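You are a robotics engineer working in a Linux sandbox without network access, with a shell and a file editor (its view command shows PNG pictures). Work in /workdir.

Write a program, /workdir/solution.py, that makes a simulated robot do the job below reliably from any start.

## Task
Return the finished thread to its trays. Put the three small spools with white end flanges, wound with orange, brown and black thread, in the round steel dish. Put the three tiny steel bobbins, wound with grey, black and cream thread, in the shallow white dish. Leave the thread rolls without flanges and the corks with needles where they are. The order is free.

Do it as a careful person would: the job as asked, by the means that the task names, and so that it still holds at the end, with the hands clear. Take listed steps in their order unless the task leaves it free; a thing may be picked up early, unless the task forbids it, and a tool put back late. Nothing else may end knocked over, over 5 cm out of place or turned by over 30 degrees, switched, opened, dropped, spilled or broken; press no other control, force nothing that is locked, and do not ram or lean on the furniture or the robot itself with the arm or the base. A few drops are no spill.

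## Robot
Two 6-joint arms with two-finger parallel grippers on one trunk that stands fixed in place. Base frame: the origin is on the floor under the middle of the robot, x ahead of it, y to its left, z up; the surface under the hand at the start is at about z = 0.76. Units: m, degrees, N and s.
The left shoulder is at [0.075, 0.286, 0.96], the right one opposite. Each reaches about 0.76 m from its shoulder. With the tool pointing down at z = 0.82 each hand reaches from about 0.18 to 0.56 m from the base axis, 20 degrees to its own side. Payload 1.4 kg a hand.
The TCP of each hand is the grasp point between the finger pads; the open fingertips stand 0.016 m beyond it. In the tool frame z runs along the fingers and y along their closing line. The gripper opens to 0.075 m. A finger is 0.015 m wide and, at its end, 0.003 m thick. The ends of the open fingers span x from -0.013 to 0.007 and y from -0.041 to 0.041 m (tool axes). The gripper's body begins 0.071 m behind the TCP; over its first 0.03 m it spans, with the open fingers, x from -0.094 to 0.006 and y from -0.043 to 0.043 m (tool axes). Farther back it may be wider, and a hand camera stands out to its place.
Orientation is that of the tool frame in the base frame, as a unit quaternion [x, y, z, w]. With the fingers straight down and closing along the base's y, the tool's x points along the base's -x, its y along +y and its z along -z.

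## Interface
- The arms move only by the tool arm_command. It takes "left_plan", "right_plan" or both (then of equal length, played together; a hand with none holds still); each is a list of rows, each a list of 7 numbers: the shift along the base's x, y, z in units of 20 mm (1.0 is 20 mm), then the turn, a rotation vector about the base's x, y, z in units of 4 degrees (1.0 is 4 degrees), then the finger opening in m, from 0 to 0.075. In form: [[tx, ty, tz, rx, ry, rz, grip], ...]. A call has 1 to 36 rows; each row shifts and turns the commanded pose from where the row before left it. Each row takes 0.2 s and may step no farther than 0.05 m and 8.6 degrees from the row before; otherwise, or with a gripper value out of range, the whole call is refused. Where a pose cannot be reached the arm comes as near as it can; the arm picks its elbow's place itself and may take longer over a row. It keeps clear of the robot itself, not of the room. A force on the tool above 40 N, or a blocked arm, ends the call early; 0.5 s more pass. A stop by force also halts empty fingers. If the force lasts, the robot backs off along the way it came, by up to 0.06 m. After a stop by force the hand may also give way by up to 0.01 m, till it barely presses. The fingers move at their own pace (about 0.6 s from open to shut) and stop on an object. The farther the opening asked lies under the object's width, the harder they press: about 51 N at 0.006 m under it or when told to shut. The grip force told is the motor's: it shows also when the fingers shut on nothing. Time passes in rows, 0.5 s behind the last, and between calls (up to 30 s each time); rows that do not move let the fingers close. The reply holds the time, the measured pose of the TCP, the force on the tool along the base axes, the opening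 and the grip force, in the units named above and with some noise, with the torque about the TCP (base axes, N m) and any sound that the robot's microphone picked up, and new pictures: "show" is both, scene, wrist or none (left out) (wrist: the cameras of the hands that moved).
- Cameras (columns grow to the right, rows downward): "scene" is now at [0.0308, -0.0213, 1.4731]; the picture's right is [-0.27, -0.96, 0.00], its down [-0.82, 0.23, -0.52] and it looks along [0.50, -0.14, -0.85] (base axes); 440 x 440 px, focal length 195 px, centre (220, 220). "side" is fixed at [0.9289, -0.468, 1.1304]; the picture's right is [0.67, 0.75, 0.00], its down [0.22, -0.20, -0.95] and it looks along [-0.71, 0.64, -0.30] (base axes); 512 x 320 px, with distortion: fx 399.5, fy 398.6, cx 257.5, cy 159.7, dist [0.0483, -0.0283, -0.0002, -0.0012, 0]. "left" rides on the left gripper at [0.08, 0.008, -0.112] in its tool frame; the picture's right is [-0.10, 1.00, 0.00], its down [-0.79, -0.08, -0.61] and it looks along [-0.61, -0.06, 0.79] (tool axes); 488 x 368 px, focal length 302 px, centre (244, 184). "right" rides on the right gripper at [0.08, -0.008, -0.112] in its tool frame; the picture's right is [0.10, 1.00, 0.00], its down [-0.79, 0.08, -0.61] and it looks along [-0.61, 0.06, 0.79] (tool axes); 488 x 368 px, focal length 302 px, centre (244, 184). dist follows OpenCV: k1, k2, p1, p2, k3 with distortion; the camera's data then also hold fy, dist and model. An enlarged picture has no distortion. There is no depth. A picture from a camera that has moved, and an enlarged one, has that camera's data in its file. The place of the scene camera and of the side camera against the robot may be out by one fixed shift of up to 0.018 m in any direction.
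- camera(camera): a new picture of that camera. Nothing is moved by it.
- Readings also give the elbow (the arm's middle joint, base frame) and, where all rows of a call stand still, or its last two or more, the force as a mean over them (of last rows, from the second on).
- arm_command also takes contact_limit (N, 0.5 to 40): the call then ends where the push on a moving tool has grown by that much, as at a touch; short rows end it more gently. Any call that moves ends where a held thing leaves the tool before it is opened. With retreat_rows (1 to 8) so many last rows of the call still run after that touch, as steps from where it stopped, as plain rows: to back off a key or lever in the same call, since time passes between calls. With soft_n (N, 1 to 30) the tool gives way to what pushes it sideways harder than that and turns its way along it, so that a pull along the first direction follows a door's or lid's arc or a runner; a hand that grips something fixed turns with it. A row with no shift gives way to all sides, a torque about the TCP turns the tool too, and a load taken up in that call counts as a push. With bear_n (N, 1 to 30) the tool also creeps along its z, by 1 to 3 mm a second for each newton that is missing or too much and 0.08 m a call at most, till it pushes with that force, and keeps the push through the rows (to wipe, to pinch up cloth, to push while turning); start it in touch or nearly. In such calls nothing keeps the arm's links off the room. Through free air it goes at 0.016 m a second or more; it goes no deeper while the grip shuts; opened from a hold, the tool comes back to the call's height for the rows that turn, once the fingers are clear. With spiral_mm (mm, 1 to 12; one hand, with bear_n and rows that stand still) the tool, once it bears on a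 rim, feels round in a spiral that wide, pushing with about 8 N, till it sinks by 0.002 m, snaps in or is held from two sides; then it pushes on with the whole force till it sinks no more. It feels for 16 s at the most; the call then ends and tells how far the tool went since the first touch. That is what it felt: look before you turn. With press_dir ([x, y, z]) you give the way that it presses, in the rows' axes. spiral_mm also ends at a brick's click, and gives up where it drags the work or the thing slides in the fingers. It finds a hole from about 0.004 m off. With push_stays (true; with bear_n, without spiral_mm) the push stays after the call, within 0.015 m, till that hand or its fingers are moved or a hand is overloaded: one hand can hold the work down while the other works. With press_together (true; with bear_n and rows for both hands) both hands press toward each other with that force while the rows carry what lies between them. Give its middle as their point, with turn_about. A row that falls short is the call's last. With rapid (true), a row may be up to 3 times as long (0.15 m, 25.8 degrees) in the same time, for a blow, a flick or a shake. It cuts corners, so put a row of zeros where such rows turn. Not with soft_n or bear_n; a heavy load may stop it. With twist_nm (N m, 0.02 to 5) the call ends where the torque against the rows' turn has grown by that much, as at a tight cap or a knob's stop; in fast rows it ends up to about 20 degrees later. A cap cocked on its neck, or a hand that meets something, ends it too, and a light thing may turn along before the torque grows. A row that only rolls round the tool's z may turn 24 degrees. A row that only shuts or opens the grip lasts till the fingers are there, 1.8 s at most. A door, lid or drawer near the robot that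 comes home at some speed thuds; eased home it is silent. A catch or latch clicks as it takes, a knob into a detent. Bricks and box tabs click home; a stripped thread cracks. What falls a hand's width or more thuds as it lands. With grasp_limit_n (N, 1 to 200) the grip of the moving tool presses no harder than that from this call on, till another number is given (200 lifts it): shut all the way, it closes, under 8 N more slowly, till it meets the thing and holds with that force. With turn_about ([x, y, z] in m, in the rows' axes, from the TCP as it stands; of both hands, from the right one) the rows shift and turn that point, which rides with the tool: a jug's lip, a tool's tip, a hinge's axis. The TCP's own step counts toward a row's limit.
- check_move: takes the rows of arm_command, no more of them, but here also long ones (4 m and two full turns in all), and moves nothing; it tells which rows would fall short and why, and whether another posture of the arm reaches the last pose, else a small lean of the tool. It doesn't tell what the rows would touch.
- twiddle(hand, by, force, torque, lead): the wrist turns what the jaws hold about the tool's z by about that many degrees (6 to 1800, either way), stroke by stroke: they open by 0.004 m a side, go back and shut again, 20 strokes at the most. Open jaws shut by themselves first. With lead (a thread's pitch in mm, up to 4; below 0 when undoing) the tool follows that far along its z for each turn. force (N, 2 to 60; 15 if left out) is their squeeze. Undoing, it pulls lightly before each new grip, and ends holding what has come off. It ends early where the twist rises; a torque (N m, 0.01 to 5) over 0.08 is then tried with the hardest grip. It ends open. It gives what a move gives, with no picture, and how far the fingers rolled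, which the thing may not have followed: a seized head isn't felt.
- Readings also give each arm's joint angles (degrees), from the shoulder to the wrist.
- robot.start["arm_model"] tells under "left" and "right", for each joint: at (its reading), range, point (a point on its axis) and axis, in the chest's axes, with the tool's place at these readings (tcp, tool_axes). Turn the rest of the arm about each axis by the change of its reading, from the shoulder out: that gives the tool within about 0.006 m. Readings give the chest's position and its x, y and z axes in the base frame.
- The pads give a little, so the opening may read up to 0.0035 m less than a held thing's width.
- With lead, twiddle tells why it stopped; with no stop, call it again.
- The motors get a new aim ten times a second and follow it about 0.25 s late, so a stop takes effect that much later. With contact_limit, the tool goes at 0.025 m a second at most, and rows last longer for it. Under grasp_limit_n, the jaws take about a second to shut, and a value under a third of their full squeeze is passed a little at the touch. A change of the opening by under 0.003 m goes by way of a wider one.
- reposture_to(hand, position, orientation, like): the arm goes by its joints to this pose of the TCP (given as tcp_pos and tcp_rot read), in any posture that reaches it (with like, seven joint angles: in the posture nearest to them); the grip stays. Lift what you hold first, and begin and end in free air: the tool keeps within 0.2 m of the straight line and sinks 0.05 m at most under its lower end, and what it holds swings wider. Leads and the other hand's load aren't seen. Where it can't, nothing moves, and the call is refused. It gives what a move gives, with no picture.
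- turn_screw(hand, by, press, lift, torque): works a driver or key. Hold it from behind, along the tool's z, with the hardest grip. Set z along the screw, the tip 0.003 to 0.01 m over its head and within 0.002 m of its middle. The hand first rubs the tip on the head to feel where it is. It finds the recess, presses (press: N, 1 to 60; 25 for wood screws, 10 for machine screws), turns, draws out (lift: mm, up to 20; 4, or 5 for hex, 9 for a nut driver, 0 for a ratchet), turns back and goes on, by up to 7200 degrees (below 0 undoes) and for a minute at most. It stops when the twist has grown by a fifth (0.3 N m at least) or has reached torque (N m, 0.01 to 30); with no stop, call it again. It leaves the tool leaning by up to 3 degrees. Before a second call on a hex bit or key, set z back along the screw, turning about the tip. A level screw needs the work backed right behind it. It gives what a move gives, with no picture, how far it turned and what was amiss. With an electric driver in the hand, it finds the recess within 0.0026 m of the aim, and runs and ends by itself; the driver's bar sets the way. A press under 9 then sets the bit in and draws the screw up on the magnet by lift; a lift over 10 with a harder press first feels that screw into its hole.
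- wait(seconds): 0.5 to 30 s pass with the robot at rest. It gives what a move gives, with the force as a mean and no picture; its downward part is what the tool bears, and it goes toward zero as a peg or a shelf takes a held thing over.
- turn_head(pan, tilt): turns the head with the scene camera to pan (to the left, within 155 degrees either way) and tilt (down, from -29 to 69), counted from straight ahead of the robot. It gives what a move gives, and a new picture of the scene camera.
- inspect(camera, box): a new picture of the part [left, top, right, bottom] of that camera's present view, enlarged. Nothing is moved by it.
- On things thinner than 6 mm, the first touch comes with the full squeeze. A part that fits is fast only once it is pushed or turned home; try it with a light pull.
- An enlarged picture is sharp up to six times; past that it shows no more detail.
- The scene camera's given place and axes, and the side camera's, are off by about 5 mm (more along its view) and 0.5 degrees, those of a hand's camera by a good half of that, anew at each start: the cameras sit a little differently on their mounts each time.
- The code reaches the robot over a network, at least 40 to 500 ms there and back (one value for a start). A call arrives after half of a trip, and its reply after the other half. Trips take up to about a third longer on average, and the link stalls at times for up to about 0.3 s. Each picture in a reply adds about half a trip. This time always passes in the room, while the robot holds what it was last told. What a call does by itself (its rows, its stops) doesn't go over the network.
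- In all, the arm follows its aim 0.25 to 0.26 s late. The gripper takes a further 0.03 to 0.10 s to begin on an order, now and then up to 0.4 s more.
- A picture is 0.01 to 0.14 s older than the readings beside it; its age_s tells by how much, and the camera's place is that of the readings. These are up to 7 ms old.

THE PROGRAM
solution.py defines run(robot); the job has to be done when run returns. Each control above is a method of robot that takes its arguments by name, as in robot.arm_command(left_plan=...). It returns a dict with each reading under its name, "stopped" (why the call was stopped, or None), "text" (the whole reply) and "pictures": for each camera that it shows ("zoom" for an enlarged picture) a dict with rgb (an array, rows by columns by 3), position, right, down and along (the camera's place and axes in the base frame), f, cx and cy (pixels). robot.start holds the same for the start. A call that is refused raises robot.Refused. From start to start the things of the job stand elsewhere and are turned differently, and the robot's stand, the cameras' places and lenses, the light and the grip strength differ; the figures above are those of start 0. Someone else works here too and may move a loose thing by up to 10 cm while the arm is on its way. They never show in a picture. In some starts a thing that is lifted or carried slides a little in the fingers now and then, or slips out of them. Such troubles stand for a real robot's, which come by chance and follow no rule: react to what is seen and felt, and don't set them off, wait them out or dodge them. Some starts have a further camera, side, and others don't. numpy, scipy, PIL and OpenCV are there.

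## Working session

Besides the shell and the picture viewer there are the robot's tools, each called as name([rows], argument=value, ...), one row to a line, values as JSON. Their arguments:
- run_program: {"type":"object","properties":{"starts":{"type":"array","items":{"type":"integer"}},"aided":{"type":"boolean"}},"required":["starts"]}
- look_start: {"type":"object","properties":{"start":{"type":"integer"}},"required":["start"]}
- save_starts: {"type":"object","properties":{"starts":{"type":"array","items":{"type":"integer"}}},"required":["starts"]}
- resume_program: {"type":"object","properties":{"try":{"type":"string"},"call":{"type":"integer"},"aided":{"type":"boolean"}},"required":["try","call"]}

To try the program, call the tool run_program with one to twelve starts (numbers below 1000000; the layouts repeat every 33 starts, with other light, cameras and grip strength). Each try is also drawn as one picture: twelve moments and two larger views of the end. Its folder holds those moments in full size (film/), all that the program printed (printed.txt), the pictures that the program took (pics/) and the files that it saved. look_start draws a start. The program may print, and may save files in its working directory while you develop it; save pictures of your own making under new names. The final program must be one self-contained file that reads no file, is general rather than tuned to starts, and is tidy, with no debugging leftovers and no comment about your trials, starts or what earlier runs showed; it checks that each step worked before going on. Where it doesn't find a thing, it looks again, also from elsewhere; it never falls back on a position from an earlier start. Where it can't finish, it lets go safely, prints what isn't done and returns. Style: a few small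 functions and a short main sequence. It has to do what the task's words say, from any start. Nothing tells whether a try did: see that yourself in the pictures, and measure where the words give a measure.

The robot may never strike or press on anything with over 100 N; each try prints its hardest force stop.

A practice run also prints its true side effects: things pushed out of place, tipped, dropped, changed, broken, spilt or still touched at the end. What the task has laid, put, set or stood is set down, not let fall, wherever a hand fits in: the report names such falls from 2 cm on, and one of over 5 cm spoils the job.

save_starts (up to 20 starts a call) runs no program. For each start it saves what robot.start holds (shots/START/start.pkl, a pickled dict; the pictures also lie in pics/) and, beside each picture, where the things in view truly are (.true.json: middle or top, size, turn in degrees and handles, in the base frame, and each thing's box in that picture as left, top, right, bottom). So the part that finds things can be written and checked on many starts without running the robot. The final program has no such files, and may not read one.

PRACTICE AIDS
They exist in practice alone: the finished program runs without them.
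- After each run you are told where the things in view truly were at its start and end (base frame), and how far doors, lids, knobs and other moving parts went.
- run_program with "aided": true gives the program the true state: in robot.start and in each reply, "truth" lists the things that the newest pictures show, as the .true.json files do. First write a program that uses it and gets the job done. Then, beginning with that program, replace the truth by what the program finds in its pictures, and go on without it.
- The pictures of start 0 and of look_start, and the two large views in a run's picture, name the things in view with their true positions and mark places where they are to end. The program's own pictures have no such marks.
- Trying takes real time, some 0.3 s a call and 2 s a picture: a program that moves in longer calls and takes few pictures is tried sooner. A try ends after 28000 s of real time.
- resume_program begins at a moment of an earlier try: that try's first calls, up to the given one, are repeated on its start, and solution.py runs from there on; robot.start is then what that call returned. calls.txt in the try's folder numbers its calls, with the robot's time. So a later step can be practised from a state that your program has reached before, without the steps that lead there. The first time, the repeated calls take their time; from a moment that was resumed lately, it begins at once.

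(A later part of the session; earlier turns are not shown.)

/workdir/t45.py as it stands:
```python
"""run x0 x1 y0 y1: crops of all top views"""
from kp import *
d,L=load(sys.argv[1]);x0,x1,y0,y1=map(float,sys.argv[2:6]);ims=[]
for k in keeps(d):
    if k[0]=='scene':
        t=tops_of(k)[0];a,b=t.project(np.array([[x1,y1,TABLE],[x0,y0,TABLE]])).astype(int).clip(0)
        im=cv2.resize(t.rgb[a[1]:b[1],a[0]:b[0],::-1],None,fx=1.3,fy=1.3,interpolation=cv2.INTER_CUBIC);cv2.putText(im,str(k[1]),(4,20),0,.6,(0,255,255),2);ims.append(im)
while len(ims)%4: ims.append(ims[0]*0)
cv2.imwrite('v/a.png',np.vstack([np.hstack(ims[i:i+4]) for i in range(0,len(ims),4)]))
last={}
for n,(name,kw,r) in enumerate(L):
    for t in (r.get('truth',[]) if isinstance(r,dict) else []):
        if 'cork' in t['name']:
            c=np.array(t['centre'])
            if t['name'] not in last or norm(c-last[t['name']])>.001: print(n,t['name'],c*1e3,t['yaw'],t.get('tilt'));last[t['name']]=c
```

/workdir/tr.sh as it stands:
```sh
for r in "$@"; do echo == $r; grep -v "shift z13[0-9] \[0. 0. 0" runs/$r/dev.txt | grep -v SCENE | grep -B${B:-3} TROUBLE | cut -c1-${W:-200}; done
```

run_program(starts=[1026,2057,3115,4229,5340,6406,7518,8633,9748,10861])

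```text
start 1026: the program ran to its end; ended at 626 s after 277 calls; force stops 0; side effects: none; picture: runs/019_start1026/film.png
truly, at the start (base frame, m): thread spool middle [0.282, 0.047, 0.777], turned -96.0 degrees; bobbin dish middle [0.355, 0.18, 0.781], turned -90.0 degrees; thread spool middle [0.426, 0.052, 0.777], turned -94.0 degrees; thread spool middle [0.361, 0.047, 0.777], turned -96.0 degrees; bobbin middle [0.427, -0.056, 0.77], turned -86.0 degrees; button dish middle [0.49, 0.16, 0.772], turned -90.0 degrees; bobbin middle [0.391, -0.054, 0.77], turned -75.0 degrees; bobbin middle [0.317, -0.036, 0.766], turned 160.0 degrees; sewing needle middle [0.246, -0.061, 0.787], turned 56.0 degrees; sewing needle middle [0.242, -0.052, 0.785], turned 57.0 degrees; sewing needle middle [0.244, -0.066, 0.781], turned 56.0 degrees; sewing needle middle [0.245, -0.058, 0.78], turned 56.0 degrees; sewing needle middle [0.239, -0.071, 0.779], turned 57.0 degrees; sewing needle middle [0.244, -0.048, 0.777], turned 57.0 degrees; sewing needle middle [0.24, -0.062, 0.774], turned 57.0 degrees; sewing needle middle [0.243, -0.053, 0.772], turned 57.0 degrees
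truly, at the end (base frame, m): thread spool middle [0.335, 0.148, 0.791], turned -123.0 degrees; bobbin dish middle [0.355, 0.18, 0.781], turned -90.0 degrees; thread spool middle [0.393, 0.183, 0.791], turned 178.0 degrees; thread spool middle [0.33, 0.204, 0.791], turned -11.0 degrees; bobbin middle [0.506, 0.15, 0.778], turned -116.0 degrees; button dish middle [0.49, 0.16, 0.772], turned -90.0 degrees; bobbin middle [0.475, 0.154, 0.778], turned -115.0 degrees; bobbin middle [0.483, 0.177, 0.774], turned -165.0 degrees; zip tape middle [0.329, -0.301, 0.762], turned to -0.0 degrees (shut 0.0, open 100.0); two-way coil zip middle [0.387, -0.31, 0.764], turned -90.0 degrees; stiff leather panel middle [0.37, -0.465, 0.761], turned -92.0 degrees; bag lining middle [0.284, 0.466, 0.775], its own corners [[0.177, 0.585, 0.774], [0.182, 0.353, 0.774], [0.375, 0.352, 0.776], [0.37, 0.585, 0.776]], 100% lying open; zip pull middle [0.378, -0.269, 0.768], turned to -0.0 degrees (shut 0.0, open 165.0); zip tape middle [0.378, -0.271, 0.765], turned to -0.1 degrees (shut 0.0, open 100.0); zip pull middle [0.41, -0.286, 0.765], turned to -0.0 degrees (shut 0.0, open 165.0); zip tape middle [0.269, -0.294, 0.761], turned to 0.0 degrees (shut 0.0, open 100.0)
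truly, parts that move: zip tape turns from 0 (shut) to 100 (open) degrees: -0 at the start, -0 to -0 on the way, -0 at the end; zip tape turns from 0 (shut) to 100 (open) degrees: 0 at the start, 0 to 0 on the way, 0 at the end; zip pull turns from 0 (shut) to 165 (open) degrees: -0 at the start, -0 to -0 on the way, -0 at the end; zip tape turns from 0 (shut) to 100 (open) degrees: -0.1 at the start, -0.1 to -0.1 on the way, -0.1 at the end; zip slider slides from 0 (shut) to 176 (open) mm: 0 at the start, 0 to 0 on the way, 0 at the end; zip pull turns from 0 (shut) to 165 (open) degrees: -0 at the start, -0 to -0 on the way, -0 at the end; zip pull turns from 0 (shut) to 165 (open) degrees: -0 at the start, -0 to -0 on the way, -0 at the end; zip tape turns from 0 (shut) to 100 (open) degrees: -0 at the start, -0.5 to -0 on the way, -0.5 at the end
Done: all spools and bobbins are in their dishes

start 2057: the program ran to its end; ended at 549 s after 271 calls; force stops 0; side effects: none; picture: runs/019_start2057/film.png
truly, at the start (base frame, m): thread spool middle [0.382, -0.003, 0.777], turned -96.0 degrees; bobbin dish middle [0.455, 0.13, 0.781], turned -90.0 degrees; thread spool middle [0.526, 0.002, 0.777], turned -94.0 degrees; thread spool middle [0.461, -0.003, 0.777], turned -96.0 degrees; bobbin middle [0.527, -0.106, 0.77], turned -86.0 degrees; button dish middle [0.59, 0.11, 0.772], turned -90.0 degrees; bobbin middle [0.491, -0.104, 0.77], turned -75.0 degrees; bobbin middle [0.451, -0.064, 0.766], turned -164.0 degrees; sewing needle middle [0.346, -0.111, 0.787], turned 56.0 degrees; sewing needle middle [0.341, -0.102, 0.785], turned 57.0 degrees; sewing needle middle [0.344, -0.116, 0.781], turned 56.0 degrees; sewing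 needle middle [0.339, -0.121, 0.779], turned 57.0 degrees; sewing needle middle [0.345, -0.108, 0.78], turned 56.0 degrees; printed needle cork middle [0.295, -0.111, 0.775], turned 64.0 degrees; sewing needle middle [0.339, -0.112, 0.774], turned 57.0 degrees; sewing needle middle [0.344, -0.098, 0.777], turned 57.0 degrees
truly, at the end (base frame, m): thread spool middle [0.488, 0.132, 0.791], turned 179.0 degrees; bobbin dish middle [0.455, 0.13, 0.781], turned -90.0 degrees; thread spool middle [0.424, 0.111, 0.791], turned 61.0 degrees; thread spool middle [0.444, 0.161, 0.791], turned 79.0 degrees; bobbin middle [0.596, 0.091, 0.774], turned -165.0 degrees; button dish middle [0.589, 0.107, 0.772], turned -91.0 degrees; bobbin middle [0.567, 0.098, 0.774], turned 24.0 degrees; bobbin middle [0.577, 0.116, 0.774], turned -143.0 degrees; bag lining middle [0.384, 0.416, 0.775], its own corners [[0.277, 0.535, 0.774], [0.282, 0.303, 0.774], [0.475, 0.302, 0.776], [0.47, 0.535, 0.776]], 100% lying open; felt-covered pressing board middle [0.38, 0.42, 0.767], turned -90.0 degrees; zip pull middle [0.323, -0.341, 0.765], turned to -0.0 degrees (shut 0.0, open 165.0); zip slider middle [0.312, -0.341, 0.762], slid to -0.0 (shut 0.0, open 0.312); zip tape middle [0.309, -0.342, 0.762], turned to 0.0 degrees (shut 0.0, open 100.0); zip tape middle [0.354, -0.311, 0.763], turned to -0.0 degrees (shut 0.0, open 100.0); zip tape middle [0.369, -0.344, 0.761], turned to 0.0 degrees (shut 0.0, open 100.0); zip tape middle [0.286, -0.309, 0.764], turned to 0.0 degrees (shut 0.0, open 100.0)
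truly, parts that move: zip pull turns from 0 (shut) to 165 (open) degrees: -0 at the start, -0 to -0 on the way, -0 at the end; zip slider slides from 0 (shut) to 312 (open) mm: -0 at the start, -0 to -0 on the way, -0 at the end; zip tape turns from 0 (shut) to 100 (open) degrees: 0 at the start, 0 to 0 on the way, 0 at the end; zip tape turns from 0 (shut) to 100 (open) degrees: 0 at the start, 0 to 0 on the way, 0 at the end; zip tape turns from 0 (shut) to 100 (open) degrees: -0 at the start, -0 to -0 on the way, -0 at the end; zip tape turns from 0 (shut) to 100 (open) degrees: 0 at the start, 0 to 0 on the way, 0 at the end; zip tape turns from 0 (shut) to 100 (open) degrees: 0 at the start, 0 to 0 on the way, 0 at the end; zip tape turns from 0 (shut) to 100 (open) degrees: -0 at the start, -0 to -0 on the way, -0 at the end
Done: all spools and bobbins are in their dishes

start 3115: the program ran to its end; ended at 669 s after 345 calls; force stops 0; side effects: none; picture: runs/019_start3115/film.png
truly, at the start (base frame, m): thread spool middle [0.332, -0.003, 0.777], turned -96.0 degrees; bobbin dish middle [0.405, 0.13, 0.781], turned -90.0 degrees; thread spool middle [0.476, 0.002, 0.777], turned -94.0 degrees; thread spool middle [0.411, -0.003, 0.777], turned -96.0 degrees; bobbin middle [0.477, -0.106, 0.77], turned -86.0 degrees; button dish middle [0.54, 0.11, 0.772], turned -90.0 degrees; bobbin middle [0.441, -0.104, 0.77], turned -75.0 degrees; bobbin middle [0.393, -0.1, 0.766], turned -79.0 degrees; sewing needle middle [0.296, -0.111, 0.787], turned 56.0 degrees; sewing needle middle [0.291, -0.102, 0.785], turned 57.0 degrees; sewing needle middle [0.294, -0.116, 0.781], turned 56.0 degrees; sewing needle middle [0.289,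 -0.121, 0.779], turned 57.0 degrees; sewing needle middle [0.295, -0.108, 0.78], turned 56.0 degrees; sewing needle middle [0.289, -0.112, 0.774], turned 57.0 degrees; sewing needle middle [0.294, -0.098, 0.777], turned 57.0 degrees; sewing needle middle [0.293, -0.103, 0.772], turned 57.0 degrees
truly, at the end (base frame, m): thread spool middle [0.398, 0.169, 0.791], turned -84.0 degrees; bobbin dish middle [0.405, 0.13, 0.781], turned -90.0 degrees; thread spool middle [0.429, 0.111, 0.791], turned -126.0 degrees; thread spool middle [0.376, 0.11, 0.791], turned -150.0 degrees; bobbin middle [0.563, 0.108, 0.778], turned -44.0 degrees; button dish middle [0.54, 0.11, 0.772], turned -90.0 degrees; bobbin middle [0.526, 0.109, 0.778], turned -144.0 degrees; bobbin middle [0.535, 0.091, 0.774], turned -73.0 degrees; bag lining middle [0.334, 0.416, 0.775], its own corners [[0.227, 0.535, 0.774], [0.232, 0.303, 0.774], [0.425, 0.302, 0.776], [0.42, 0.535, 0.776]], 100% lying open; zip tape middle [0.319, -0.344, 0.761], turned to 0.0 degrees (shut 0.0, open 100.0); felt-covered pressing board middle [0.33, 0.42, 0.767], turned -90.0 degrees; zip pull middle [0.273, -0.341, 0.765], turned to -0.0 degrees (shut 0.0, open 165.0); zip tape middle [0.304, -0.311, 0.763], turned to -0.0 degrees (shut 0.0, open 100.0); zip tape middle [0.379, -0.352, 0.762], turned to -0.0 degrees (shut 0.0, open 100.0); fine metal zip middle [0.367, -0.311, 0.764], turned -90.0 degrees; zip tape middle [0.259, -0.342, 0.762], turned to 0.0 degrees (shut 0.0, open 100.0)
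truly, parts that move: zip tape turns from 0 (shut) to 100 (open) degrees: 0 at the start, 0 to 0 on the way, 0 at the end; zip tape turns from 0 (shut) to 100 (open) degrees: -0 at the start, -0 to -0 on the way, -0 at the end; zip pull turns from 0 (shut) to 165 (open) degrees: -0 at the start, -0 to -0 on the way, -0 at the end; zip tape turns from 0 (shut) to 100 (open) degrees: -0 at the start, -0 to -0 on the way, -0 at the end; zip tape turns from 0 (shut) to 100 (open) degrees: 0 at the start, 0 to 0 on the way, 0 at the end; zip slider slides from 0 (shut) to 312 (open) mm: -0 at the start, -0 to -0 on the way, -0 at the end; zip tape turns from 0 (shut) to 100 (open) degrees: 0 at the start, 0 to 0 on the way, 0 at the end; zip tape turns from 0 (shut) to 100 (open) degrees: 0.8 at the start, 0.8 to 0.8 on the way, 0.8 at the end
Looking again: the spool is not where it was
Looking again: the spool is not where it was
Looking again: the fingers do not get down to the spool
Done: all spools and bobbins are in their dishes

start 4229: the program ran to its end; ended at 565 s after 266 calls; force stops 0; side effects: none; picture: runs/019_start4229/film.png
truly, at the start (base frame, m): thread spool middle [0.382, -0.003, 0.777], turned -96.0 degrees; bobbin dish middle [0.455, 0.13, 0.781], turned -90.0 degrees; thread spool middle [0.526, 0.002, 0.777], turned -94.0 degrees; thread spool middle [0.461, -0.003, 0.777], turned -96.0 degrees; bobbin middle [0.527, -0.106, 0.77], turned -86.0 degrees; button dish middle [0.59, 0.11, 0.772], turned -90.0 degrees; bobbin middle [0.491, -0.104, 0.77], turned -75.0 degrees; bobbin middle [0.432, -0.082, 0.766], turned -139.0 degrees; sewing needle middle [0.346, -0.111, 0.787], turned 56.0 degrees; sewing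 needle middle [0.341, -0.102, 0.785], turned 57.0 degrees; sewing needle middle [0.344, -0.116, 0.781], turned 56.0 degrees; sewing needle middle [0.339, -0.121, 0.779], turned 57.0 degrees; printed needle cork middle [0.295, -0.111, 0.775], turned 64.0 degrees; sewing needle middle [0.345, -0.108, 0.78], turned 56.0 degrees; sewing needle middle [0.339, -0.112, 0.774], turned 57.0 degrees; zip pull middle [0.262, -0.171, 0.765], turned to -0.0 degrees (shut 0.0, open 165.0)
truly, at the end (base frame, m): thread spool middle [0.433, 0.162, 0.791], turned -64.0 degrees; bobbin dish middle [0.455, 0.13, 0.781], turned -90.0 degrees; thread spool middle [0.489, 0.138, 0.791], turned 175.0 degrees; thread spool middle [0.425, 0.11, 0.791], turned -113.0 degrees; bobbin middle [0.609, 0.132, 0.778], turned -44.0 degrees; button dish middle [0.59, 0.11, 0.772], turned -90.0 degrees; bobbin middle [0.567, 0.096, 0.778], turned -64.0 degrees; bobbin middle [0.568, 0.121, 0.774], turned -91.0 degrees; zip pull middle [0.323, -0.341, 0.765], turned to -0.0 degrees (shut 0.0, open 165.0); zip slider middle [0.312, -0.341, 0.762], slid to -0.0 (shut 0.0, open 0.312); zip tape middle [0.309, -0.342, 0.762], turned to 0.0 degrees (shut 0.0, open 100.0); zip tape middle [0.369, -0.344, 0.761], turned to 0.0 degrees (shut 0.0, open 100.0); bag lining middle [0.384, 0.416, 0.775], its own corners [[0.277, 0.535, 0.774], [0.282, 0.303, 0.774], [0.475, 0.302, 0.776], [0.47, 0.535, 0.776]], 100% lying open; zip tape middle [0.354, -0.311, 0.763], turned to -0.0 degrees (shut 0.0, open 100.0); felt-covered pressing board middle [0.38, 0.42, 0.767], turned -90.0 degrees; zip tape middle [0.286, -0.309, 0.764], turned to 0.0 degrees (shut 0.0, open 100.0)
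truly, parts that move: zip pull turns from 0 (shut) to 165 (open) degrees: -0 at the start, -0 to -0 on the way, -0 at the end; zip slider slides from 0 (shut) to 312 (open) mm: -0 at the start, -0 to -0 on the way, -0 at the end; zip tape turns from 0 (shut) to 100 (open) degrees: 0 at the start, 0 to 0 on the way, 0 at the end; zip tape turns from 0 (shut) to 100 (open) degrees: 0 at the start, 0 to 0 on the way, 0 at the end; zip tape turns from 0 (shut) to 100 (open) degrees: -0 at the start, -0 to -0 on the way, -0 at the end; zip tape turns from 0 (shut) to 100 (open) degrees: 0 at the start, 0 to 0 on the way, 0 at the end; zip tape turns from 0 (shut) to 100 (open) degrees: 0 at the start, -0.5 to 0 on the way, -0.2 at the end; zip tape turns from 0 (shut) to 100 (open) degrees: 0 at the start, 0 to 0 on the way, 0 at the end
Done: all spools and bobbins are in their dishes

start 5340: the program ran to its end; ended at 634 s after 300 calls; force stops 0; side effects: none; picture: runs/019_start5340/film.png
truly, at the start (base frame, m): thread spool middle [0.382, -0.003, 0.777], turned -96.0 degrees; bobbin dish middle [0.455, 0.13, 0.781], turned -90.0 degrees; thread spool middle [0.526, 0.002, 0.777], turned -94.0 degrees; thread spool middle [0.461, -0.003, 0.777], turned -96.0 degrees; bobbin middle [0.527, -0.106, 0.77], turned -86.0 degrees; button dish middle [0.59, 0.11, 0.772], turned -90.0 degrees; bobbin middle [0.491, -0.104, 0.77], turned -75.0 degrees; bobbin middle [0.451, -0.062, 0.766], turned -109.0 degrees; sewing needle middle [0.346, -0.111, 0.787], turned 56.0 degrees; sewing needle middle [0.341, -0.102, 0.785], turned 57.0 degrees; sewing needle middle [0.344, -0.116, 0.781], turned 56.0 degrees; sewing needle middle [0.339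, -0.121, 0.779], turned 57.0 degrees; sewing needle middle [0.345, -0.108, 0.78], turned 56.0 degrees; printed needle cork middle [0.295, -0.111, 0.775], turned 64.0 degrees; sewing needle middle [0.344, -0.098, 0.777], turned 57.0 degrees; sewing needle middle [0.339, -0.112, 0.774], turned 57.0 degrees
truly, at the end (base frame, m): thread spool middle [0.414, 0.129, 0.791], turned -178.0 degrees; bobbin dish middle [0.455, 0.13, 0.781], turned -90.0 degrees; thread spool middle [0.476, 0.098, 0.791], turned 151.0 degrees; thread spool middle [0.451, 0.165, 0.791], turned 65.0 degrees; bobbin middle [0.609, 0.094, 0.779], turned -41.0 degrees; button dish middle [0.59, 0.11, 0.772], turned -90.0 degrees; bobbin middle [0.566, 0.096, 0.778], turned -69.0 degrees; bobbin middle [0.609, 0.125, 0.775], turned -117.0 degrees; bag lining middle [0.384, 0.416, 0.775], its own corners [[0.277, 0.535, 0.774], [0.282, 0.303, 0.774], [0.475, 0.302, 0.776], [0.47, 0.535, 0.776]], 100% lying open; felt-covered pressing board middle [0.38, 0.42, 0.767], turned -90.0 degrees; zip pull middle [0.323, -0.341, 0.765], turned to -0.0 degrees (shut 0.0, open 165.0); zip slider middle [0.312, -0.341, 0.762], slid to -0.0 (shut 0.0, open 0.312); zip tape middle [0.309, -0.342, 0.762], turned to 0.0 degrees (shut 0.0, open 100.0); zip tape middle [0.354, -0.311, 0.763], turned to -0.0 degrees (shut 0.0, open 100.0); zip tape middle [0.369, -0.344, 0.761], turned to 0.0 degrees (shut 0.0, open 100.0); zip tape middle [0.286, -0.309, 0.764], turned to 0.0 degrees (shut 0.0, open 100.0)
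truly, parts that move: zip pull turns from 0 (shut) to 165 (open) degrees: -0 at the start, -0 to -0 on the way, -0 at the end; zip slider slides from 0 (shut) to 312 (open) mm: -0 at the start, -0 to -0 on the way, -0 at the end; zip tape turns from 0 (shut) to 100 (open) degrees: 0 at the start, 0 to 0 on the way, 0 at the end; zip tape turns from 0 (shut) to 100 (open) degrees: 0 at the start, 0 to 0 on the way, 0 at the end; zip tape turns from 0 (shut) to 100 (open) degrees: -0 at the start, -0 to -0 on the way, -0 at the end; zip tape turns from 0 (shut) to 100 (open) degrees: 0 at the start, 0 to 0 on the way, 0 at the end; zip tape turns from 0 (shut) to 100 (open) degrees: 0 at the start, 0 to 0.8 on the way, 0.8 at the end; zip tape turns from 0 (shut) to 100 (open) degrees: 0 at the start, 0 to 0 on the way, 0 at the end
Looking again: the bobbin is not where it was
Done: all spools and bobbins are in their dishes

start 6406: the program ran to its end; ended at 547 s after 262 calls; force stops 0; side effects: none; picture: runs/019_start6406/film.png
truly, at the start (base frame, m): thread spool middle [0.332, -0.053, 0.777], turned -96.0 degrees; bobbin dish middle [0.405, 0.08, 0.781], turned -90.0 degrees; thread spool middle [0.476, -0.048, 0.777], turned -94.0 degrees; thread spool middle [0.411, -0.053, 0.777], turned -96.0 degrees; bobbin middle [0.477, -0.156, 0.77], turned -86.0 degrees; button dish middle [0.547, 0.071, 0.772], turned -90.0 degrees; bobbin middle [0.441, -0.154, 0.77], turned -75.0 degrees; bobbin middle [0.406, -0.097, 0.766], turned -100.0 degrees; sewing needle middle [0.296, -0.161, 0.787], turned 56.0 degrees; sewing needle middle [0.291, -0.152, 0.785], turned 57.0 degrees; sewing needle middle [0.294, -0.166, 0.781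], turned 56.0 degrees; sewing needle middle [0.295, -0.158, 0.78], turned 56.0 degrees; sewing needle middle [0.294, -0.148, 0.777], turned 57.0 degrees; sewing needle middle [0.357, -0.104, 0.785], turned 43.0 degrees; sewing needle middle [0.289, -0.171, 0.779], turned 57.0 degrees; sewing needle middle [0.358, -0.098, 0.785], turned 43.0 degrees
truly, at the end (base frame, m): thread spool middle [0.405, 0.124, 0.791], turned -90.0 degrees; bobbin dish middle [0.405, 0.08, 0.781], turned -90.0 degrees; thread spool middle [0.44, 0.07, 0.791], turned 26.0 degrees; thread spool middle [0.366, 0.08, 0.791], turned -151.0 degrees; bobbin middle [0.564, 0.06, 0.779], turned 169.0 degrees; button dish middle [0.547, 0.071, 0.772], turned -90.0 degrees; bobbin middle [0.544, 0.067, 0.774], turned 15.0 degrees; bobbin middle [0.543, 0.089, 0.774], turned -123.0 degrees; bag lining middle [0.334, 0.366, 0.775], its own corners [[0.227, 0.485, 0.774], [0.232, 0.253, 0.774], [0.425, 0.252, 0.776], [0.42, 0.485, 0.776]], 100% lying open; felt-covered pressing board middle [0.33, 0.37, 0.767], turned -90.0 degrees; zip tape middle [0.304, -0.361, 0.763], turned to -0.0 degrees (shut 0.0, open 100.0); zip tape middle [0.301, -0.339, 0.762], turned to 0.0 degrees (shut 0.0, open 100.0); zip tape middle [0.319, -0.394, 0.761], turned to 0.0 degrees (shut 0.0, open 100.0); fine metal zip middle [0.367, -0.361, 0.764], turned -90.0 degrees; zip tape middle [0.346, -0.328, 0.761], turned to -0.0 degrees (shut 0.0, open 100.0); zip tape middle [0.362, -0.343, 0.762], turned to -0.0 degrees (shut 0.0, open 100.0)
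truly, parts that move: zip tape turns from 0 (shut) to 100 (open) degrees: -0 at the start, -0 to -0 on the way, -0 at the end; zip tape turns from 0 (shut) to 100 (open) degrees: 0 at the start, 0 to 0 on the way, 0 at the end; zip tape turns from 0 (shut) to 100 (open) degrees: 0 at the start, 0 to 0 on the way, 0 at the end; zip tape turns from 0 (shut) to 100 (open) degrees: -0 at the start, -0 to -0 on the way, -0 at the end; zip tape turns from 0 (shut) to 100 (open) degrees: -0 at the start, -0 to -0 on the way, -0 at the end; zip tape turns from 0 (shut) to 100 (open) degrees: -0 at the start, -0 to -0 on the way, -0 at the end; zip tape turns from 0 (shut) to 100 (open) degrees: -0 at the start, -0 to -0 on the way, -0 at the end; zip tape turns from 0 (shut) to 100 (open) degrees: -0.5 at the start, -0.5 to -0.5 on the way, -0.5 at the end
Done: all spools and bobbins are in their dishes

start 7518: the program ran to its end; ended at 621 s after 284 calls; force stops 0; side effects: none; picture: runs/019_start7518/film.png
truly, at the start (base frame, m): thread spool middle [0.382, -0.003, 0.777], turned -96.0 degrees; bobbin dish middle [0.455, 0.13, 0.781], turned -90.0 degrees; thread spool middle [0.526, 0.002, 0.777], turned -94.0 degrees; thread spool middle [0.461, -0.003, 0.777], turned -96.0 degrees; bobbin middle [0.527, -0.106, 0.77], turned -86.0 degrees; button dish middle [0.59, 0.11, 0.772], turned -90.0 degrees; bobbin middle [0.491, -0.104, 0.77], turned -75.0 degrees; bobbin middle [0.451, -0.062, 0.766], turned -109.0 degrees; sewing needle middle [0.346, -0.111, 0.787], turned 56.0 degrees; sewing needle middle [0.341, -0.102, 0.785], turned 57.0 degrees; sewing needle middle [0.344, -0.116, 0.781], turned 56.0 degrees; sewing needle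 middle [0.339, -0.121, 0.779], turned 57.0 degrees; sewing needle middle [0.345, -0.108, 0.78], turned 56.0 degrees; printed needle cork middle [0.295, -0.111, 0.775], turned 64.0 degrees; sewing needle middle [0.344, -0.098, 0.777], turned 57.0 degrees; sewing needle middle [0.339, -0.112, 0.774], turned 57.0 degrees
truly, at the end (base frame, m): thread spool middle [0.43, 0.104, 0.791], turned -135.0 degrees; bobbin dish middle [0.455, 0.13, 0.781], turned -90.0 degrees; thread spool middle [0.479, 0.124, 0.791], turned 178.0 degrees; thread spool middle [0.437, 0.16, 0.791], turned 103.0 degrees; bobbin middle [0.609, 0.093, 0.778], turned -82.0 degrees; button dish middle [0.589, 0.107, 0.772], turned -90.0 degrees; bobbin middle [0.568, 0.1, 0.774], turned -168.0 degrees; bobbin middle [0.603, 0.126, 0.774], turned 7.0 degrees; bag lining middle [0.384, 0.416, 0.775], its own corners [[0.277, 0.535, 0.774], [0.282, 0.303, 0.774], [0.475, 0.302, 0.776], [0.47, 0.535, 0.776]], 100% lying open; zip pull middle [0.323, -0.341, 0.765], turned to -0.0 degrees (shut 0.0, open 165.0); felt-covered pressing board middle [0.38, 0.42, 0.767], turned -90.0 degrees; zip slider middle [0.312, -0.341, 0.762], slid to -0.0 (shut 0.0, open 0.312); zip tape middle [0.309, -0.342, 0.762], turned to 0.0 degrees (shut 0.0, open 100.0); zip tape middle [0.369, -0.344, 0.761], turned to 0.0 degrees (shut 0.0, open 100.0); zip tape middle [0.354, -0.311, 0.763], turned to -0.0 degrees (shut 0.0, open 100.0); zip tape middle [0.286, -0.309, 0.764], turned to 0.0 degrees (shut 0.0, open 100.0)
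truly, parts that move: zip pull turns from 0 (shut) to 165 (open) degrees: -0 at the start, -0 to -0 on the way, -0 at the end; zip slider slides from 0 (shut) to 312 (open) mm: -0 at the start, -0 to -0 on the way, -0 at the end; zip tape turns from 0 (shut) to 100 (open) degrees: 0 at the start, 0 to 0 on the way, 0 at the end; zip tape turns from 0 (shut) to 100 (open) degrees: 0 at the start, 0 to 0 on the way, 0 at the end; zip tape turns from 0 (shut) to 100 (open) degrees: -0 at the start, -0 to -0 on the way, -0 at the end; zip tape turns from 0 (shut) to 100 (open) degrees: 0 at the start, 0 to 0 on the way, 0 at the end; zip tape turns from 0 (shut) to 100 (open) degrees: 0 at the start, 0 to 0 on the way, 0 at the end; zip tape turns from 0 (shut) to 100 (open) degrees: -0 at the start, -0 to -0 on the way, -0 at the end
Done: all spools and bobbins are in their dishes

start 8633: the program ran to its end; ended at 530 s after 263 calls; force stops 0; side effects: none; picture: runs/019_start8633/film.png
truly, at the start (base frame, m): thread spool middle [0.332, 0.047, 0.777], turned -96.0 degrees; bobbin dish middle [0.405, 0.18, 0.781], turned -90.0 degrees; thread spool middle [0.476, 0.052, 0.777], turned -94.0 degrees; thread spool middle [0.411, 0.047, 0.777], turned -96.0 degrees; bobbin middle [0.477, -0.056, 0.77], turned -86.0 degrees; button dish middle [0.54, 0.16, 0.772], turned -90.0 degrees; bobbin middle [0.441, -0.054, 0.77], turned -75.0 degrees; bobbin middle [0.409, -0.006, 0.766], turned 3.0 degrees; sewing needle middle [0.296, -0.061, 0.787], turned 56.0 degrees; sewing needle middle [0.292, -0.052, 0.785], turned 57.0 degrees; sewing needle middle [0.294, -0.066, 0.781], turned 56.0 degrees; sewing needle middle [0.295, -0.058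, 0.78], turned 56.0 degrees; sewing needle middle [0.289, -0.071, 0.779], turned 57.0 degrees; sewing needle middle [0.294, -0.048, 0.777], turned 57.0 degrees; printed needle cork middle [0.245, -0.061, 0.775], turned 64.0 degrees; sewing needle middle [0.289, -0.062, 0.774], turned 57.0 degrees
truly, at the end (base frame, m): thread spool middle [0.412, 0.19, 0.791], turned -107.0 degrees; bobbin dish middle [0.405, 0.18, 0.781], turned -90.0 degrees; thread spool middle [0.365, 0.178, 0.791], turned -8.0 degrees; thread spool middle [0.4, 0.142, 0.791], turned -122.0 degrees; bobbin middle [0.553, 0.169, 0.778], turned -118.0 degrees; button dish middle [0.54, 0.16, 0.772], turned -90.0 degrees; bobbin middle [0.522, 0.169, 0.778], turned -88.0 degrees; bobbin middle [0.533, 0.142, 0.774], turned 11.0 degrees; zip tape middle [0.319, -0.294, 0.761], turned to 0.0 degrees (shut 0.0, open 100.0); zip tape middle [0.379, -0.302, 0.762], turned to -0.0 degrees (shut 0.0, open 100.0); bag lining middle [0.334, 0.466, 0.775], its own corners [[0.227, 0.585, 0.774], [0.232, 0.353, 0.774], [0.425, 0.352, 0.776], [0.42, 0.585, 0.776]], 100% lying open; zip pull middle [0.273, -0.291, 0.765], turned to -0.0 degrees (shut 0.0, open 165.0); zip tape middle [0.259, -0.292, 0.762], turned to 0.0 degrees (shut 0.0, open 100.0); felt-covered pressing board middle [0.33, 0.47, 0.767], turned -90.0 degrees; fine metal zip middle [0.367, -0.261, 0.764], turned -90.0 degrees; zip tape middle [0.304, -0.261, 0.763], turned to -0.0 degrees (shut 0.0, open 100.0)
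truly, parts that move: zip tape turns from 0 (shut) to 100 (open) degrees: 0 at the start, 0 to 0 on the way, 0 at the end; zip tape turns from 0 (shut) to 100 (open) degrees: -0 at the start, -0 to -0 on the way, -0 at the end; zip pull turns from 0 (shut) to 165 (open) degrees: -0 at the start, -0 to -0 on the way, -0 at the end; zip slider slides from 0 (shut) to 312 (open) mm: -0 at the start, -0 to -0 on the way, -0 at the end; zip tape turns from 0 (shut) to 100 (open) degrees: 0 at the start, 0 to 0 on the way, 0 at the end; zip tape turns from 0 (shut) to 100 (open) degrees: -0 at the start, -0 to -0 on the way, -0 at the end; zip tape turns from 0 (shut) to 100 (open) degrees: 0.8 at the start, 0.8 to 0.8 on the way, 0.8 at the end; zip tape turns from 0 (shut) to 100 (open) degrees: -0.2 at the start, -0.2 to -0.2 on the way, -0.2 at the end
Done: all spools and bobbins are in their dishes

start 9748: the program ran to its end; ended at 541 s after 259 calls; force stops 0; side effects: none; picture: runs/019_start9748/film.png
truly, at the start (base frame, m): thread spool middle [0.332, -0.003, 0.777], turned -96.0 degrees; bobbin dish middle [0.405, 0.13, 0.781], turned -90.0 degrees; thread spool middle [0.476, 0.002, 0.777], turned -94.0 degrees; thread spool middle [0.411, -0.003, 0.777], turned -96.0 degrees; bobbin middle [0.477, -0.106, 0.77], turned -86.0 degrees; button dish middle [0.54, 0.11, 0.772], turned -90.0 degrees; bobbin middle [0.441, -0.104, 0.77], turned -75.0 degrees; bobbin middle [0.393, -0.1, 0.766], turned -79.0 degrees; sewing needle middle [0.296, -0.111, 0.787], turned 56.0 degrees; linen thread roll middle [0.254, -0.005, 0.779], turned -92.0 degrees; sewing needle middle [0.291, -0.102, 0.785], turned 57.0 degrees; sewing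 needle middle [0.294, -0.116, 0.781], turned 56.0 degrees; sewing needle middle [0.289, -0.121, 0.779], turned 57.0 degrees; sewing needle middle [0.295, -0.108, 0.78], turned 56.0 degrees; printed needle cork middle [0.245, -0.111, 0.775], turned 64.0 degrees; sewing needle middle [0.294, -0.098, 0.777], turned 57.0 degrees
truly, at the end (base frame, m): thread spool middle [0.404, 0.089, 0.791], turned -94.0 degrees; bobbin dish middle [0.405, 0.13, 0.781], turned -90.0 degrees; thread spool middle [0.369, 0.146, 0.791], turned 139.0 degrees; thread spool middle [0.438, 0.135, 0.791], turned 161.0 degrees; bobbin middle [0.547, 0.093, 0.778], turned -84.0 degrees; button dish middle [0.54, 0.11, 0.772], turned -90.0 degrees; bobbin middle [0.519, 0.111, 0.778], turned 33.0 degrees; bobbin middle [0.548, 0.126, 0.774], turned -52.0 degrees; bag lining middle [0.334, 0.416, 0.775], its own corners [[0.227, 0.535, 0.774], [0.232, 0.303, 0.774], [0.425, 0.302, 0.776], [0.42, 0.535, 0.776]], 100% lying open; felt-covered pressing board middle [0.33, 0.42, 0.767], turned -90.0 degrees; zip tape middle [0.319, -0.344, 0.761], turned to 0.0 degrees (shut 0.0, open 100.0); zip pull middle [0.273, -0.341, 0.765], turned to -0.0 degrees (shut 0.0, open 165.0); zip tape middle [0.304, -0.311, 0.763], turned to -0.0 degrees (shut 0.0, open 100.0); zip tape middle [0.379, -0.352, 0.762], turned to -0.0 degrees (shut 0.0, open 100.0); fine metal zip middle [0.367, -0.311, 0.764], turned -90.0 degrees; zip tape middle [0.259, -0.342, 0.762], turned to 0.0 degrees (shut 0.0, open 100.0)
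truly, parts that move: zip tape turns from 0 (shut) to 100 (open) degrees: 0 at the start, 0 to 0 on the way, 0 at the end; zip tape turns from 0 (shut) to 100 (open) degrees: -0 at the start, -0 to -0 on the way, -0 at the end; zip pull turns from 0 (shut) to 165 (open) degrees: -0 at the start, -0 to -0 on the way, -0 at the end; zip tape turns from 0 (shut) to 100 (open) degrees: -0 at the start, -0 to -0 on the way, -0 at the end; zip slider slides from 0 (shut) to 312 (open) mm: -0 at the start, -0 to -0 on the way, -0 at the end; zip tape turns from 0 (shut) to 100 (open) degrees: 0 at the start, 0 to 0 on the way, 0 at the end; zip tape turns from 0 (shut) to 100 (open) degrees: 0 at the start, 0 to 0 on the way, 0 at the end; zip tape turns from 0 (shut) to 100 (open) degrees: -0 at the start, -0 to -0 on the way, -0 at the end
Done: all spools and bobbins are in their dishes

start 10861: the program ran to its end; ended at 652 s after 320 calls; force stops 0; side effects: none; picture: runs/019_start10861/film.png
truly, at the start (base frame, m): thread spool middle [0.332, -0.053, 0.777], turned -96.0 degrees; bobbin dish middle [0.405, 0.08, 0.781], turned -90.0 degrees; thread spool middle [0.476, -0.048, 0.777], turned -94.0 degrees; thread spool middle [0.411, -0.053, 0.777], turned -96.0 degrees; bobbin middle [0.477, -0.156, 0.77], turned -86.0 degrees; button dish middle [0.547, 0.071, 0.772], turned -90.0 degrees; bobbin middle [0.441, -0.154, 0.77], turned -75.0 degrees; bobbin middle [0.406, -0.097, 0.766], turned -100.0 degrees; sewing needle middle [0.296, -0.161, 0.787], turned 56.0 degrees; sewing needle middle [0.294, -0.166, 0.781], turned 56.0 degrees; sewing needle middle [0.291, -0.152, 0.785], turned 57.0 degrees; sewing needle middle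 [0.289, -0.171, 0.779], turned 57.0 degrees; sewing needle middle [0.295, -0.158, 0.78], turned 56.0 degrees; sewing needle middle [0.289, -0.162, 0.774], turned 57.0 degrees; sewing needle middle [0.294, -0.148, 0.777], turned 57.0 degrees; zip tape middle [0.345, -0.227, 0.762], turned to 0.6 degrees (shut 0.0, open 100.0)
truly, at the end (base frame, m): thread spool middle [0.441, 0.076, 0.791], turned 177.0 degrees; bobbin dish middle [0.405, 0.08, 0.781], turned -90.0 degrees; thread spool middle [0.383, 0.11, 0.791], turned -81.0 degrees; thread spool middle [0.393, 0.046, 0.791], turned -83.0 degrees; bobbin middle [0.556, 0.073, 0.774], turned -161.0 degrees; button dish middle [0.547, 0.071, 0.772], turned -90.0 degrees; bobbin middle [0.529, 0.063, 0.78], turned -106.0 degrees; bobbin middle [0.551, 0.052, 0.774], turned -159.0 degrees; bag lining middle [0.334, 0.366, 0.775], its own corners [[0.227, 0.485, 0.774], [0.232, 0.253, 0.774], [0.425, 0.252, 0.776], [0.42, 0.485, 0.776]], 100% lying open; felt-covered pressing board middle [0.33, 0.37, 0.767], turned -90.0 degrees; zip tape middle [0.304, -0.361, 0.763], turned to -0.0 degrees (shut 0.0, open 100.0); zip tape middle [0.301, -0.339, 0.762], turned to 0.0 degrees (shut 0.0, open 100.0); zip tape middle [0.319, -0.394, 0.761], turned to 0.0 degrees (shut 0.0, open 100.0); zip pull middle [0.273, -0.391, 0.765], turned to -0.0 degrees (shut 0.0, open 165.0); fine metal zip middle [0.367, -0.361, 0.764], turned -90.0 degrees; zip tape middle [0.362, -0.343, 0.762], turned to -0.0 degrees (shut 0.0, open 100.0)
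truly, parts that move: zip tape turns from 0 (shut) to 100 (open) degrees: 0.6 at the start, -0 to 0.6 on the way, -0 at the end; zip tape turns from 0 (shut) to 100 (open) degrees: -0 at the start, -0 to -0 on the way, -0 at the end; zip tape turns from 0 (shut) to 100 (open) degrees: 0 at the start, 0 to 0 on the way, 0 at the end; zip tape turns from 0 (shut) to 100 (open) degrees: 0 at the start, 0 to 0 on the way, 0 at the end; zip tape turns from 0 (shut) to 100 (open) degrees: -0 at the start, -0 to -0 on the way, -0 at the end; zip tape turns from 0 (shut) to 100 (open) degrees: -0 at the start, -0 to -0 on the way, -0 at the end; zip tape turns from 0 (shut) to 100 (open) degrees: -0 at the start, -0 to -0 on the way, -0 at the end; zip tape turns from 0 (shut) to 100 (open) degrees: -0.5 at the start, -0.5 to -0.5 on the way, -0.5 at the end
Not done: 2 of 3 bobbins seen in the white dish, 0 outside it
```

```bash
cd /workdir && B=7 W=170 bash tr.sh 019_start3115 019_start5340; grep SCENE runs/019_start3115/dev.txt | cut -d'|' -f3- | cut -c1-200 | head -7; grep SCENE runs/019_start10861/dev.txt | tail -4 | cut -d'|' -f6-; python t45.py 019_start3115 0.27 0.53 -0.12 0.10
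```

```text
== 019_start3115
[20 14s] GRASP left [338.6  -5.8  26.6  -5.5 -15.3  -0.6] open 46 cost 2.8
[20 14s]   shift z129 [0. 0. 0.] F [-1.5, -0.4, -0.4]
[23 40s]   look [53, 43, 81] off [-4.1 -3.7 14.1] skew [ 3.1 -4.2  0.3] at [334.3  -0.8 108.1  -6.  -11.8  -4.2]
[23 40s]   fit spool [-5.3  2.2  0. ] 0.35 0.26
[25 45s]   look [46, 44, 59] off [-7.2  1.7  8.4] skew [ 3.2 -6.3 -0.8] at [331.2   7.5  62.5  -7.4 -15.   -3.1]
[25 45s]   fit spool [-6.7  4.4  0.1] 0.21 0.13
[25 45s] TROUBLE the spool is not where it was
--
[229 466s]   grip 20.2 -> 19.9 [565.7 105.2  35.8 -51.2  35.7  -6.7]
[230 470s]   shift z84 [ -4.5  -1.3 -12. ] F [4.3, 2.4, 0.6]
[231 472s]   grip 0.0 -> 0.1 [541.8  87.   73.1 -51.6  34.1  -6.4]
[232 475s]   shift z98 [ 0.1 -0.3  0.3] F [0.8, 0.9, -1.0]
[251 486s] GRASP left [341.1  -3.3  21.5 -98.5  -0.5 -25.3] open 56 cost 4.1
[254 511s]   look [67, 81, 101] off [ 6.7 -1.   4.1] skew [ 1.5 -4.8 -2.7] at [ 354.3   -6.6   86.9 -101.5   -1.9  -26.9]
[254 511s]   fit spool [-10.1   5.5   0. ] 0.21 0.18
[254 511s] TROUBLE the spool is not where it was
--
[278 552s]   look [23, 17, 22] off [14.3 -9.9 -9.9] skew [-3.1  2.8 -0.1] at [342.5  -6.2  65.4  83.    1.5   6.6]
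[278 552s]   fit spool [ 0.6  0.3 -1. ] 0.72 0.47
[279 556s]   shift z58 [-0.7 -1.  -0.4] F [-3.9, -4.2, 0.2]
[280 556s]   look [16, 13, 13] off [ 13.7 -10.2  -8.9] skew [-3.1  2.8 -0.1] at [340.7  -9.3  58.   82.9   1.4   6.6]
[280 556s]   fit spool [ 1.  -0.  -0.8] 0.67 0.42
[282 562s]   shift z56 [-0.3 -1.4 -1.6] F [2.5, 1.7, -0.8]
[284 568s]   shift z22 [-10.    1.   15.5] F [1.6, 3.8, 14.0]
[284 568s] TROUBLE the fingers do not get down to the spool
== 019_start5340
[147 320s]   look [73, 56, 90] off [-25.9   5.   14.6] skew [ 0.8 -2.6  5. ] at [417.8 -56.6 107.3 -40.2   1.3 -22.5]
[147 320s]   fit bobbin [0.7 0.6 0. ] 0.46 0.36
[149 325s]   look [43, 40, 42] off [-26.6   4.4  14.5] skew [ 0.8 -2.6  5. ] at [441.9 -57.3  55.9 -40.6  -0.  -22.5]
[149 325s]   fit bobbin [-2.9 -5.4  0.1] 0.30 0.28
[151 331s]   shift z32 [1.2 0.1 3.8] F [3.2, -2.8, 2.0]
[152 332s]   look [30, 40, 63] off [-23.7   9.8  14.4] skew [ 0.8 -2.6  5. ] at [444.6 -58.4  35.6 -40.6  -0.  -23.4]
[152 332s]   fit bobbin [-1.8 -5.3 -0. ] 0.14 0.10
[152 332s] TROUBLE the bobbin is not where it was
 sp[419.2  -6.4  17. ]173/0 19.42 | sp[340.5  -7.3  17. ]174/0 14.92 | sp[484.4  -1.3  17. ]176/0 13.16 | bo[ 401.1 -104.     5.5]U 15.54 | bo[ 484.9 -110.2   10.4]4/0 11.55 | bo[ 449.1 -108.    10.4]
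 sp[419.2  -6.4  17. ]173/0 19.26 | sp[340.6  -7.   17. ]172/0 14.16 | sp[484.5  -1.3  17. ]176/0 12.19 | bo[ 401.1 -104.     5.5]U 16.05 | bo[ 484.9 -110.3   10.4]2/0 11.88 | bo[ 449.3 -108.1   10.4]
 sp[383.5 105.7  31. ]127/0 21.27 | sp[340.4  -7.1  17. ]172/0 15.19 | sp[484.8  -1.1  17. ]176/0 13.41 | bo[ 401.1 -104.1    5.5]U 15.01 | bo[ 484.9 -110.2   10.4]4/0 12.12 | bo[ 449.2 -107.9   10.4]
 sp[437.7 107.1  31. ]144/0 22.02 | sp[383.5 105.8  31. ]127/0 21.58 | sp[340.5  -7.1  17. ]172/0 15.20 | bo[ 401.1 -104.     5.5]U 14.22 | bo[ 484.8 -110.1   10.4]3/0 11.96 | bo[ 449.2 -107.9   10.4]
 sp[437.6 107.   31. ]144/0 23.51 | sp[383.6 105.7  31. ]127/0 21.19 | sp[340.4  -7.2  17. ]173/0 14.84 | bo[ 484.8 -110.2   10.4]4/0 12.33 | bo[542.2  87.9  14. ]U 12.05 | bo[ 449.2 -108.1   10.4]15/
 sp[437.8 107.1  31. ]144/0 21.77 | sp[383.6 105.7  31. ]127/0 21.19 | sp[340.6  -7.1  17. ]172/0 15.29 | bo[ 485.  -110.1   10.4]3/0 11.75 | bo[542.4  87.6  14. ]U 10.65 | bo[533.3 104.3  18.9]130/0 
 sp[437.7 107.1  31. ]144/0 21.92 | sp[383.6 105.8  31. ]127/0 21.53 | sp[340.5  -7.2  17. ]173/0 14.67 | bo[571.5 104.3  18.9]44/0 11.02 | bo[542.6  87.4  14. ]U 10.50 | bo[564.4 117.1  18.9]178/0 6.
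 sp[433.3 122.9  31. ]10/0 7.25 | bo[561.5  57.1  14. ]U 14.39 | bo[565.2  78.8  14. ]U 12.52
 bo[561.4  56.9  14. ]U 14.26 | bo[565.2  78.7  14. ]U 13.20
 sp[358.3  45.9  31. ]3/0 7.36 | sp[433.7 117.4  31. ]1/0 7.04 | bo[560.7  56.2  14. ]U 14.26 | bo[565.4  77.9  14. ]U 13.48
 sp[358.5  46.   31. ]3/0 6.91 | bo[564.5  77.9  14. ]U 13.59 | bo[560.9  56.1  14. ]U 12.76Traceback (most recent call last):
  File "/workdir/t45.py", line 9, in <module>
    cv2.imwrite('v/a.png',np.vstack([np.hstack(ims[i:i+4]) for i in range(0,len(ims),4)]))
                                     ~~~~~~~~~^^^^^^^^^^^^
    return _nx.concatenate(arrs, 1, dtype=dtype, casting=casting)
           ~~~~~~~~~~~~~~~^^^^^^^^^^^^^^^^^^^^^^^^^^^^^^^^^^^^^^^
ValueError: all the input array dimensions except for the concatenation axis must match exactly, but along dimension 0, the array at index 0 has size 422 and the array at index 2 has size 424
```

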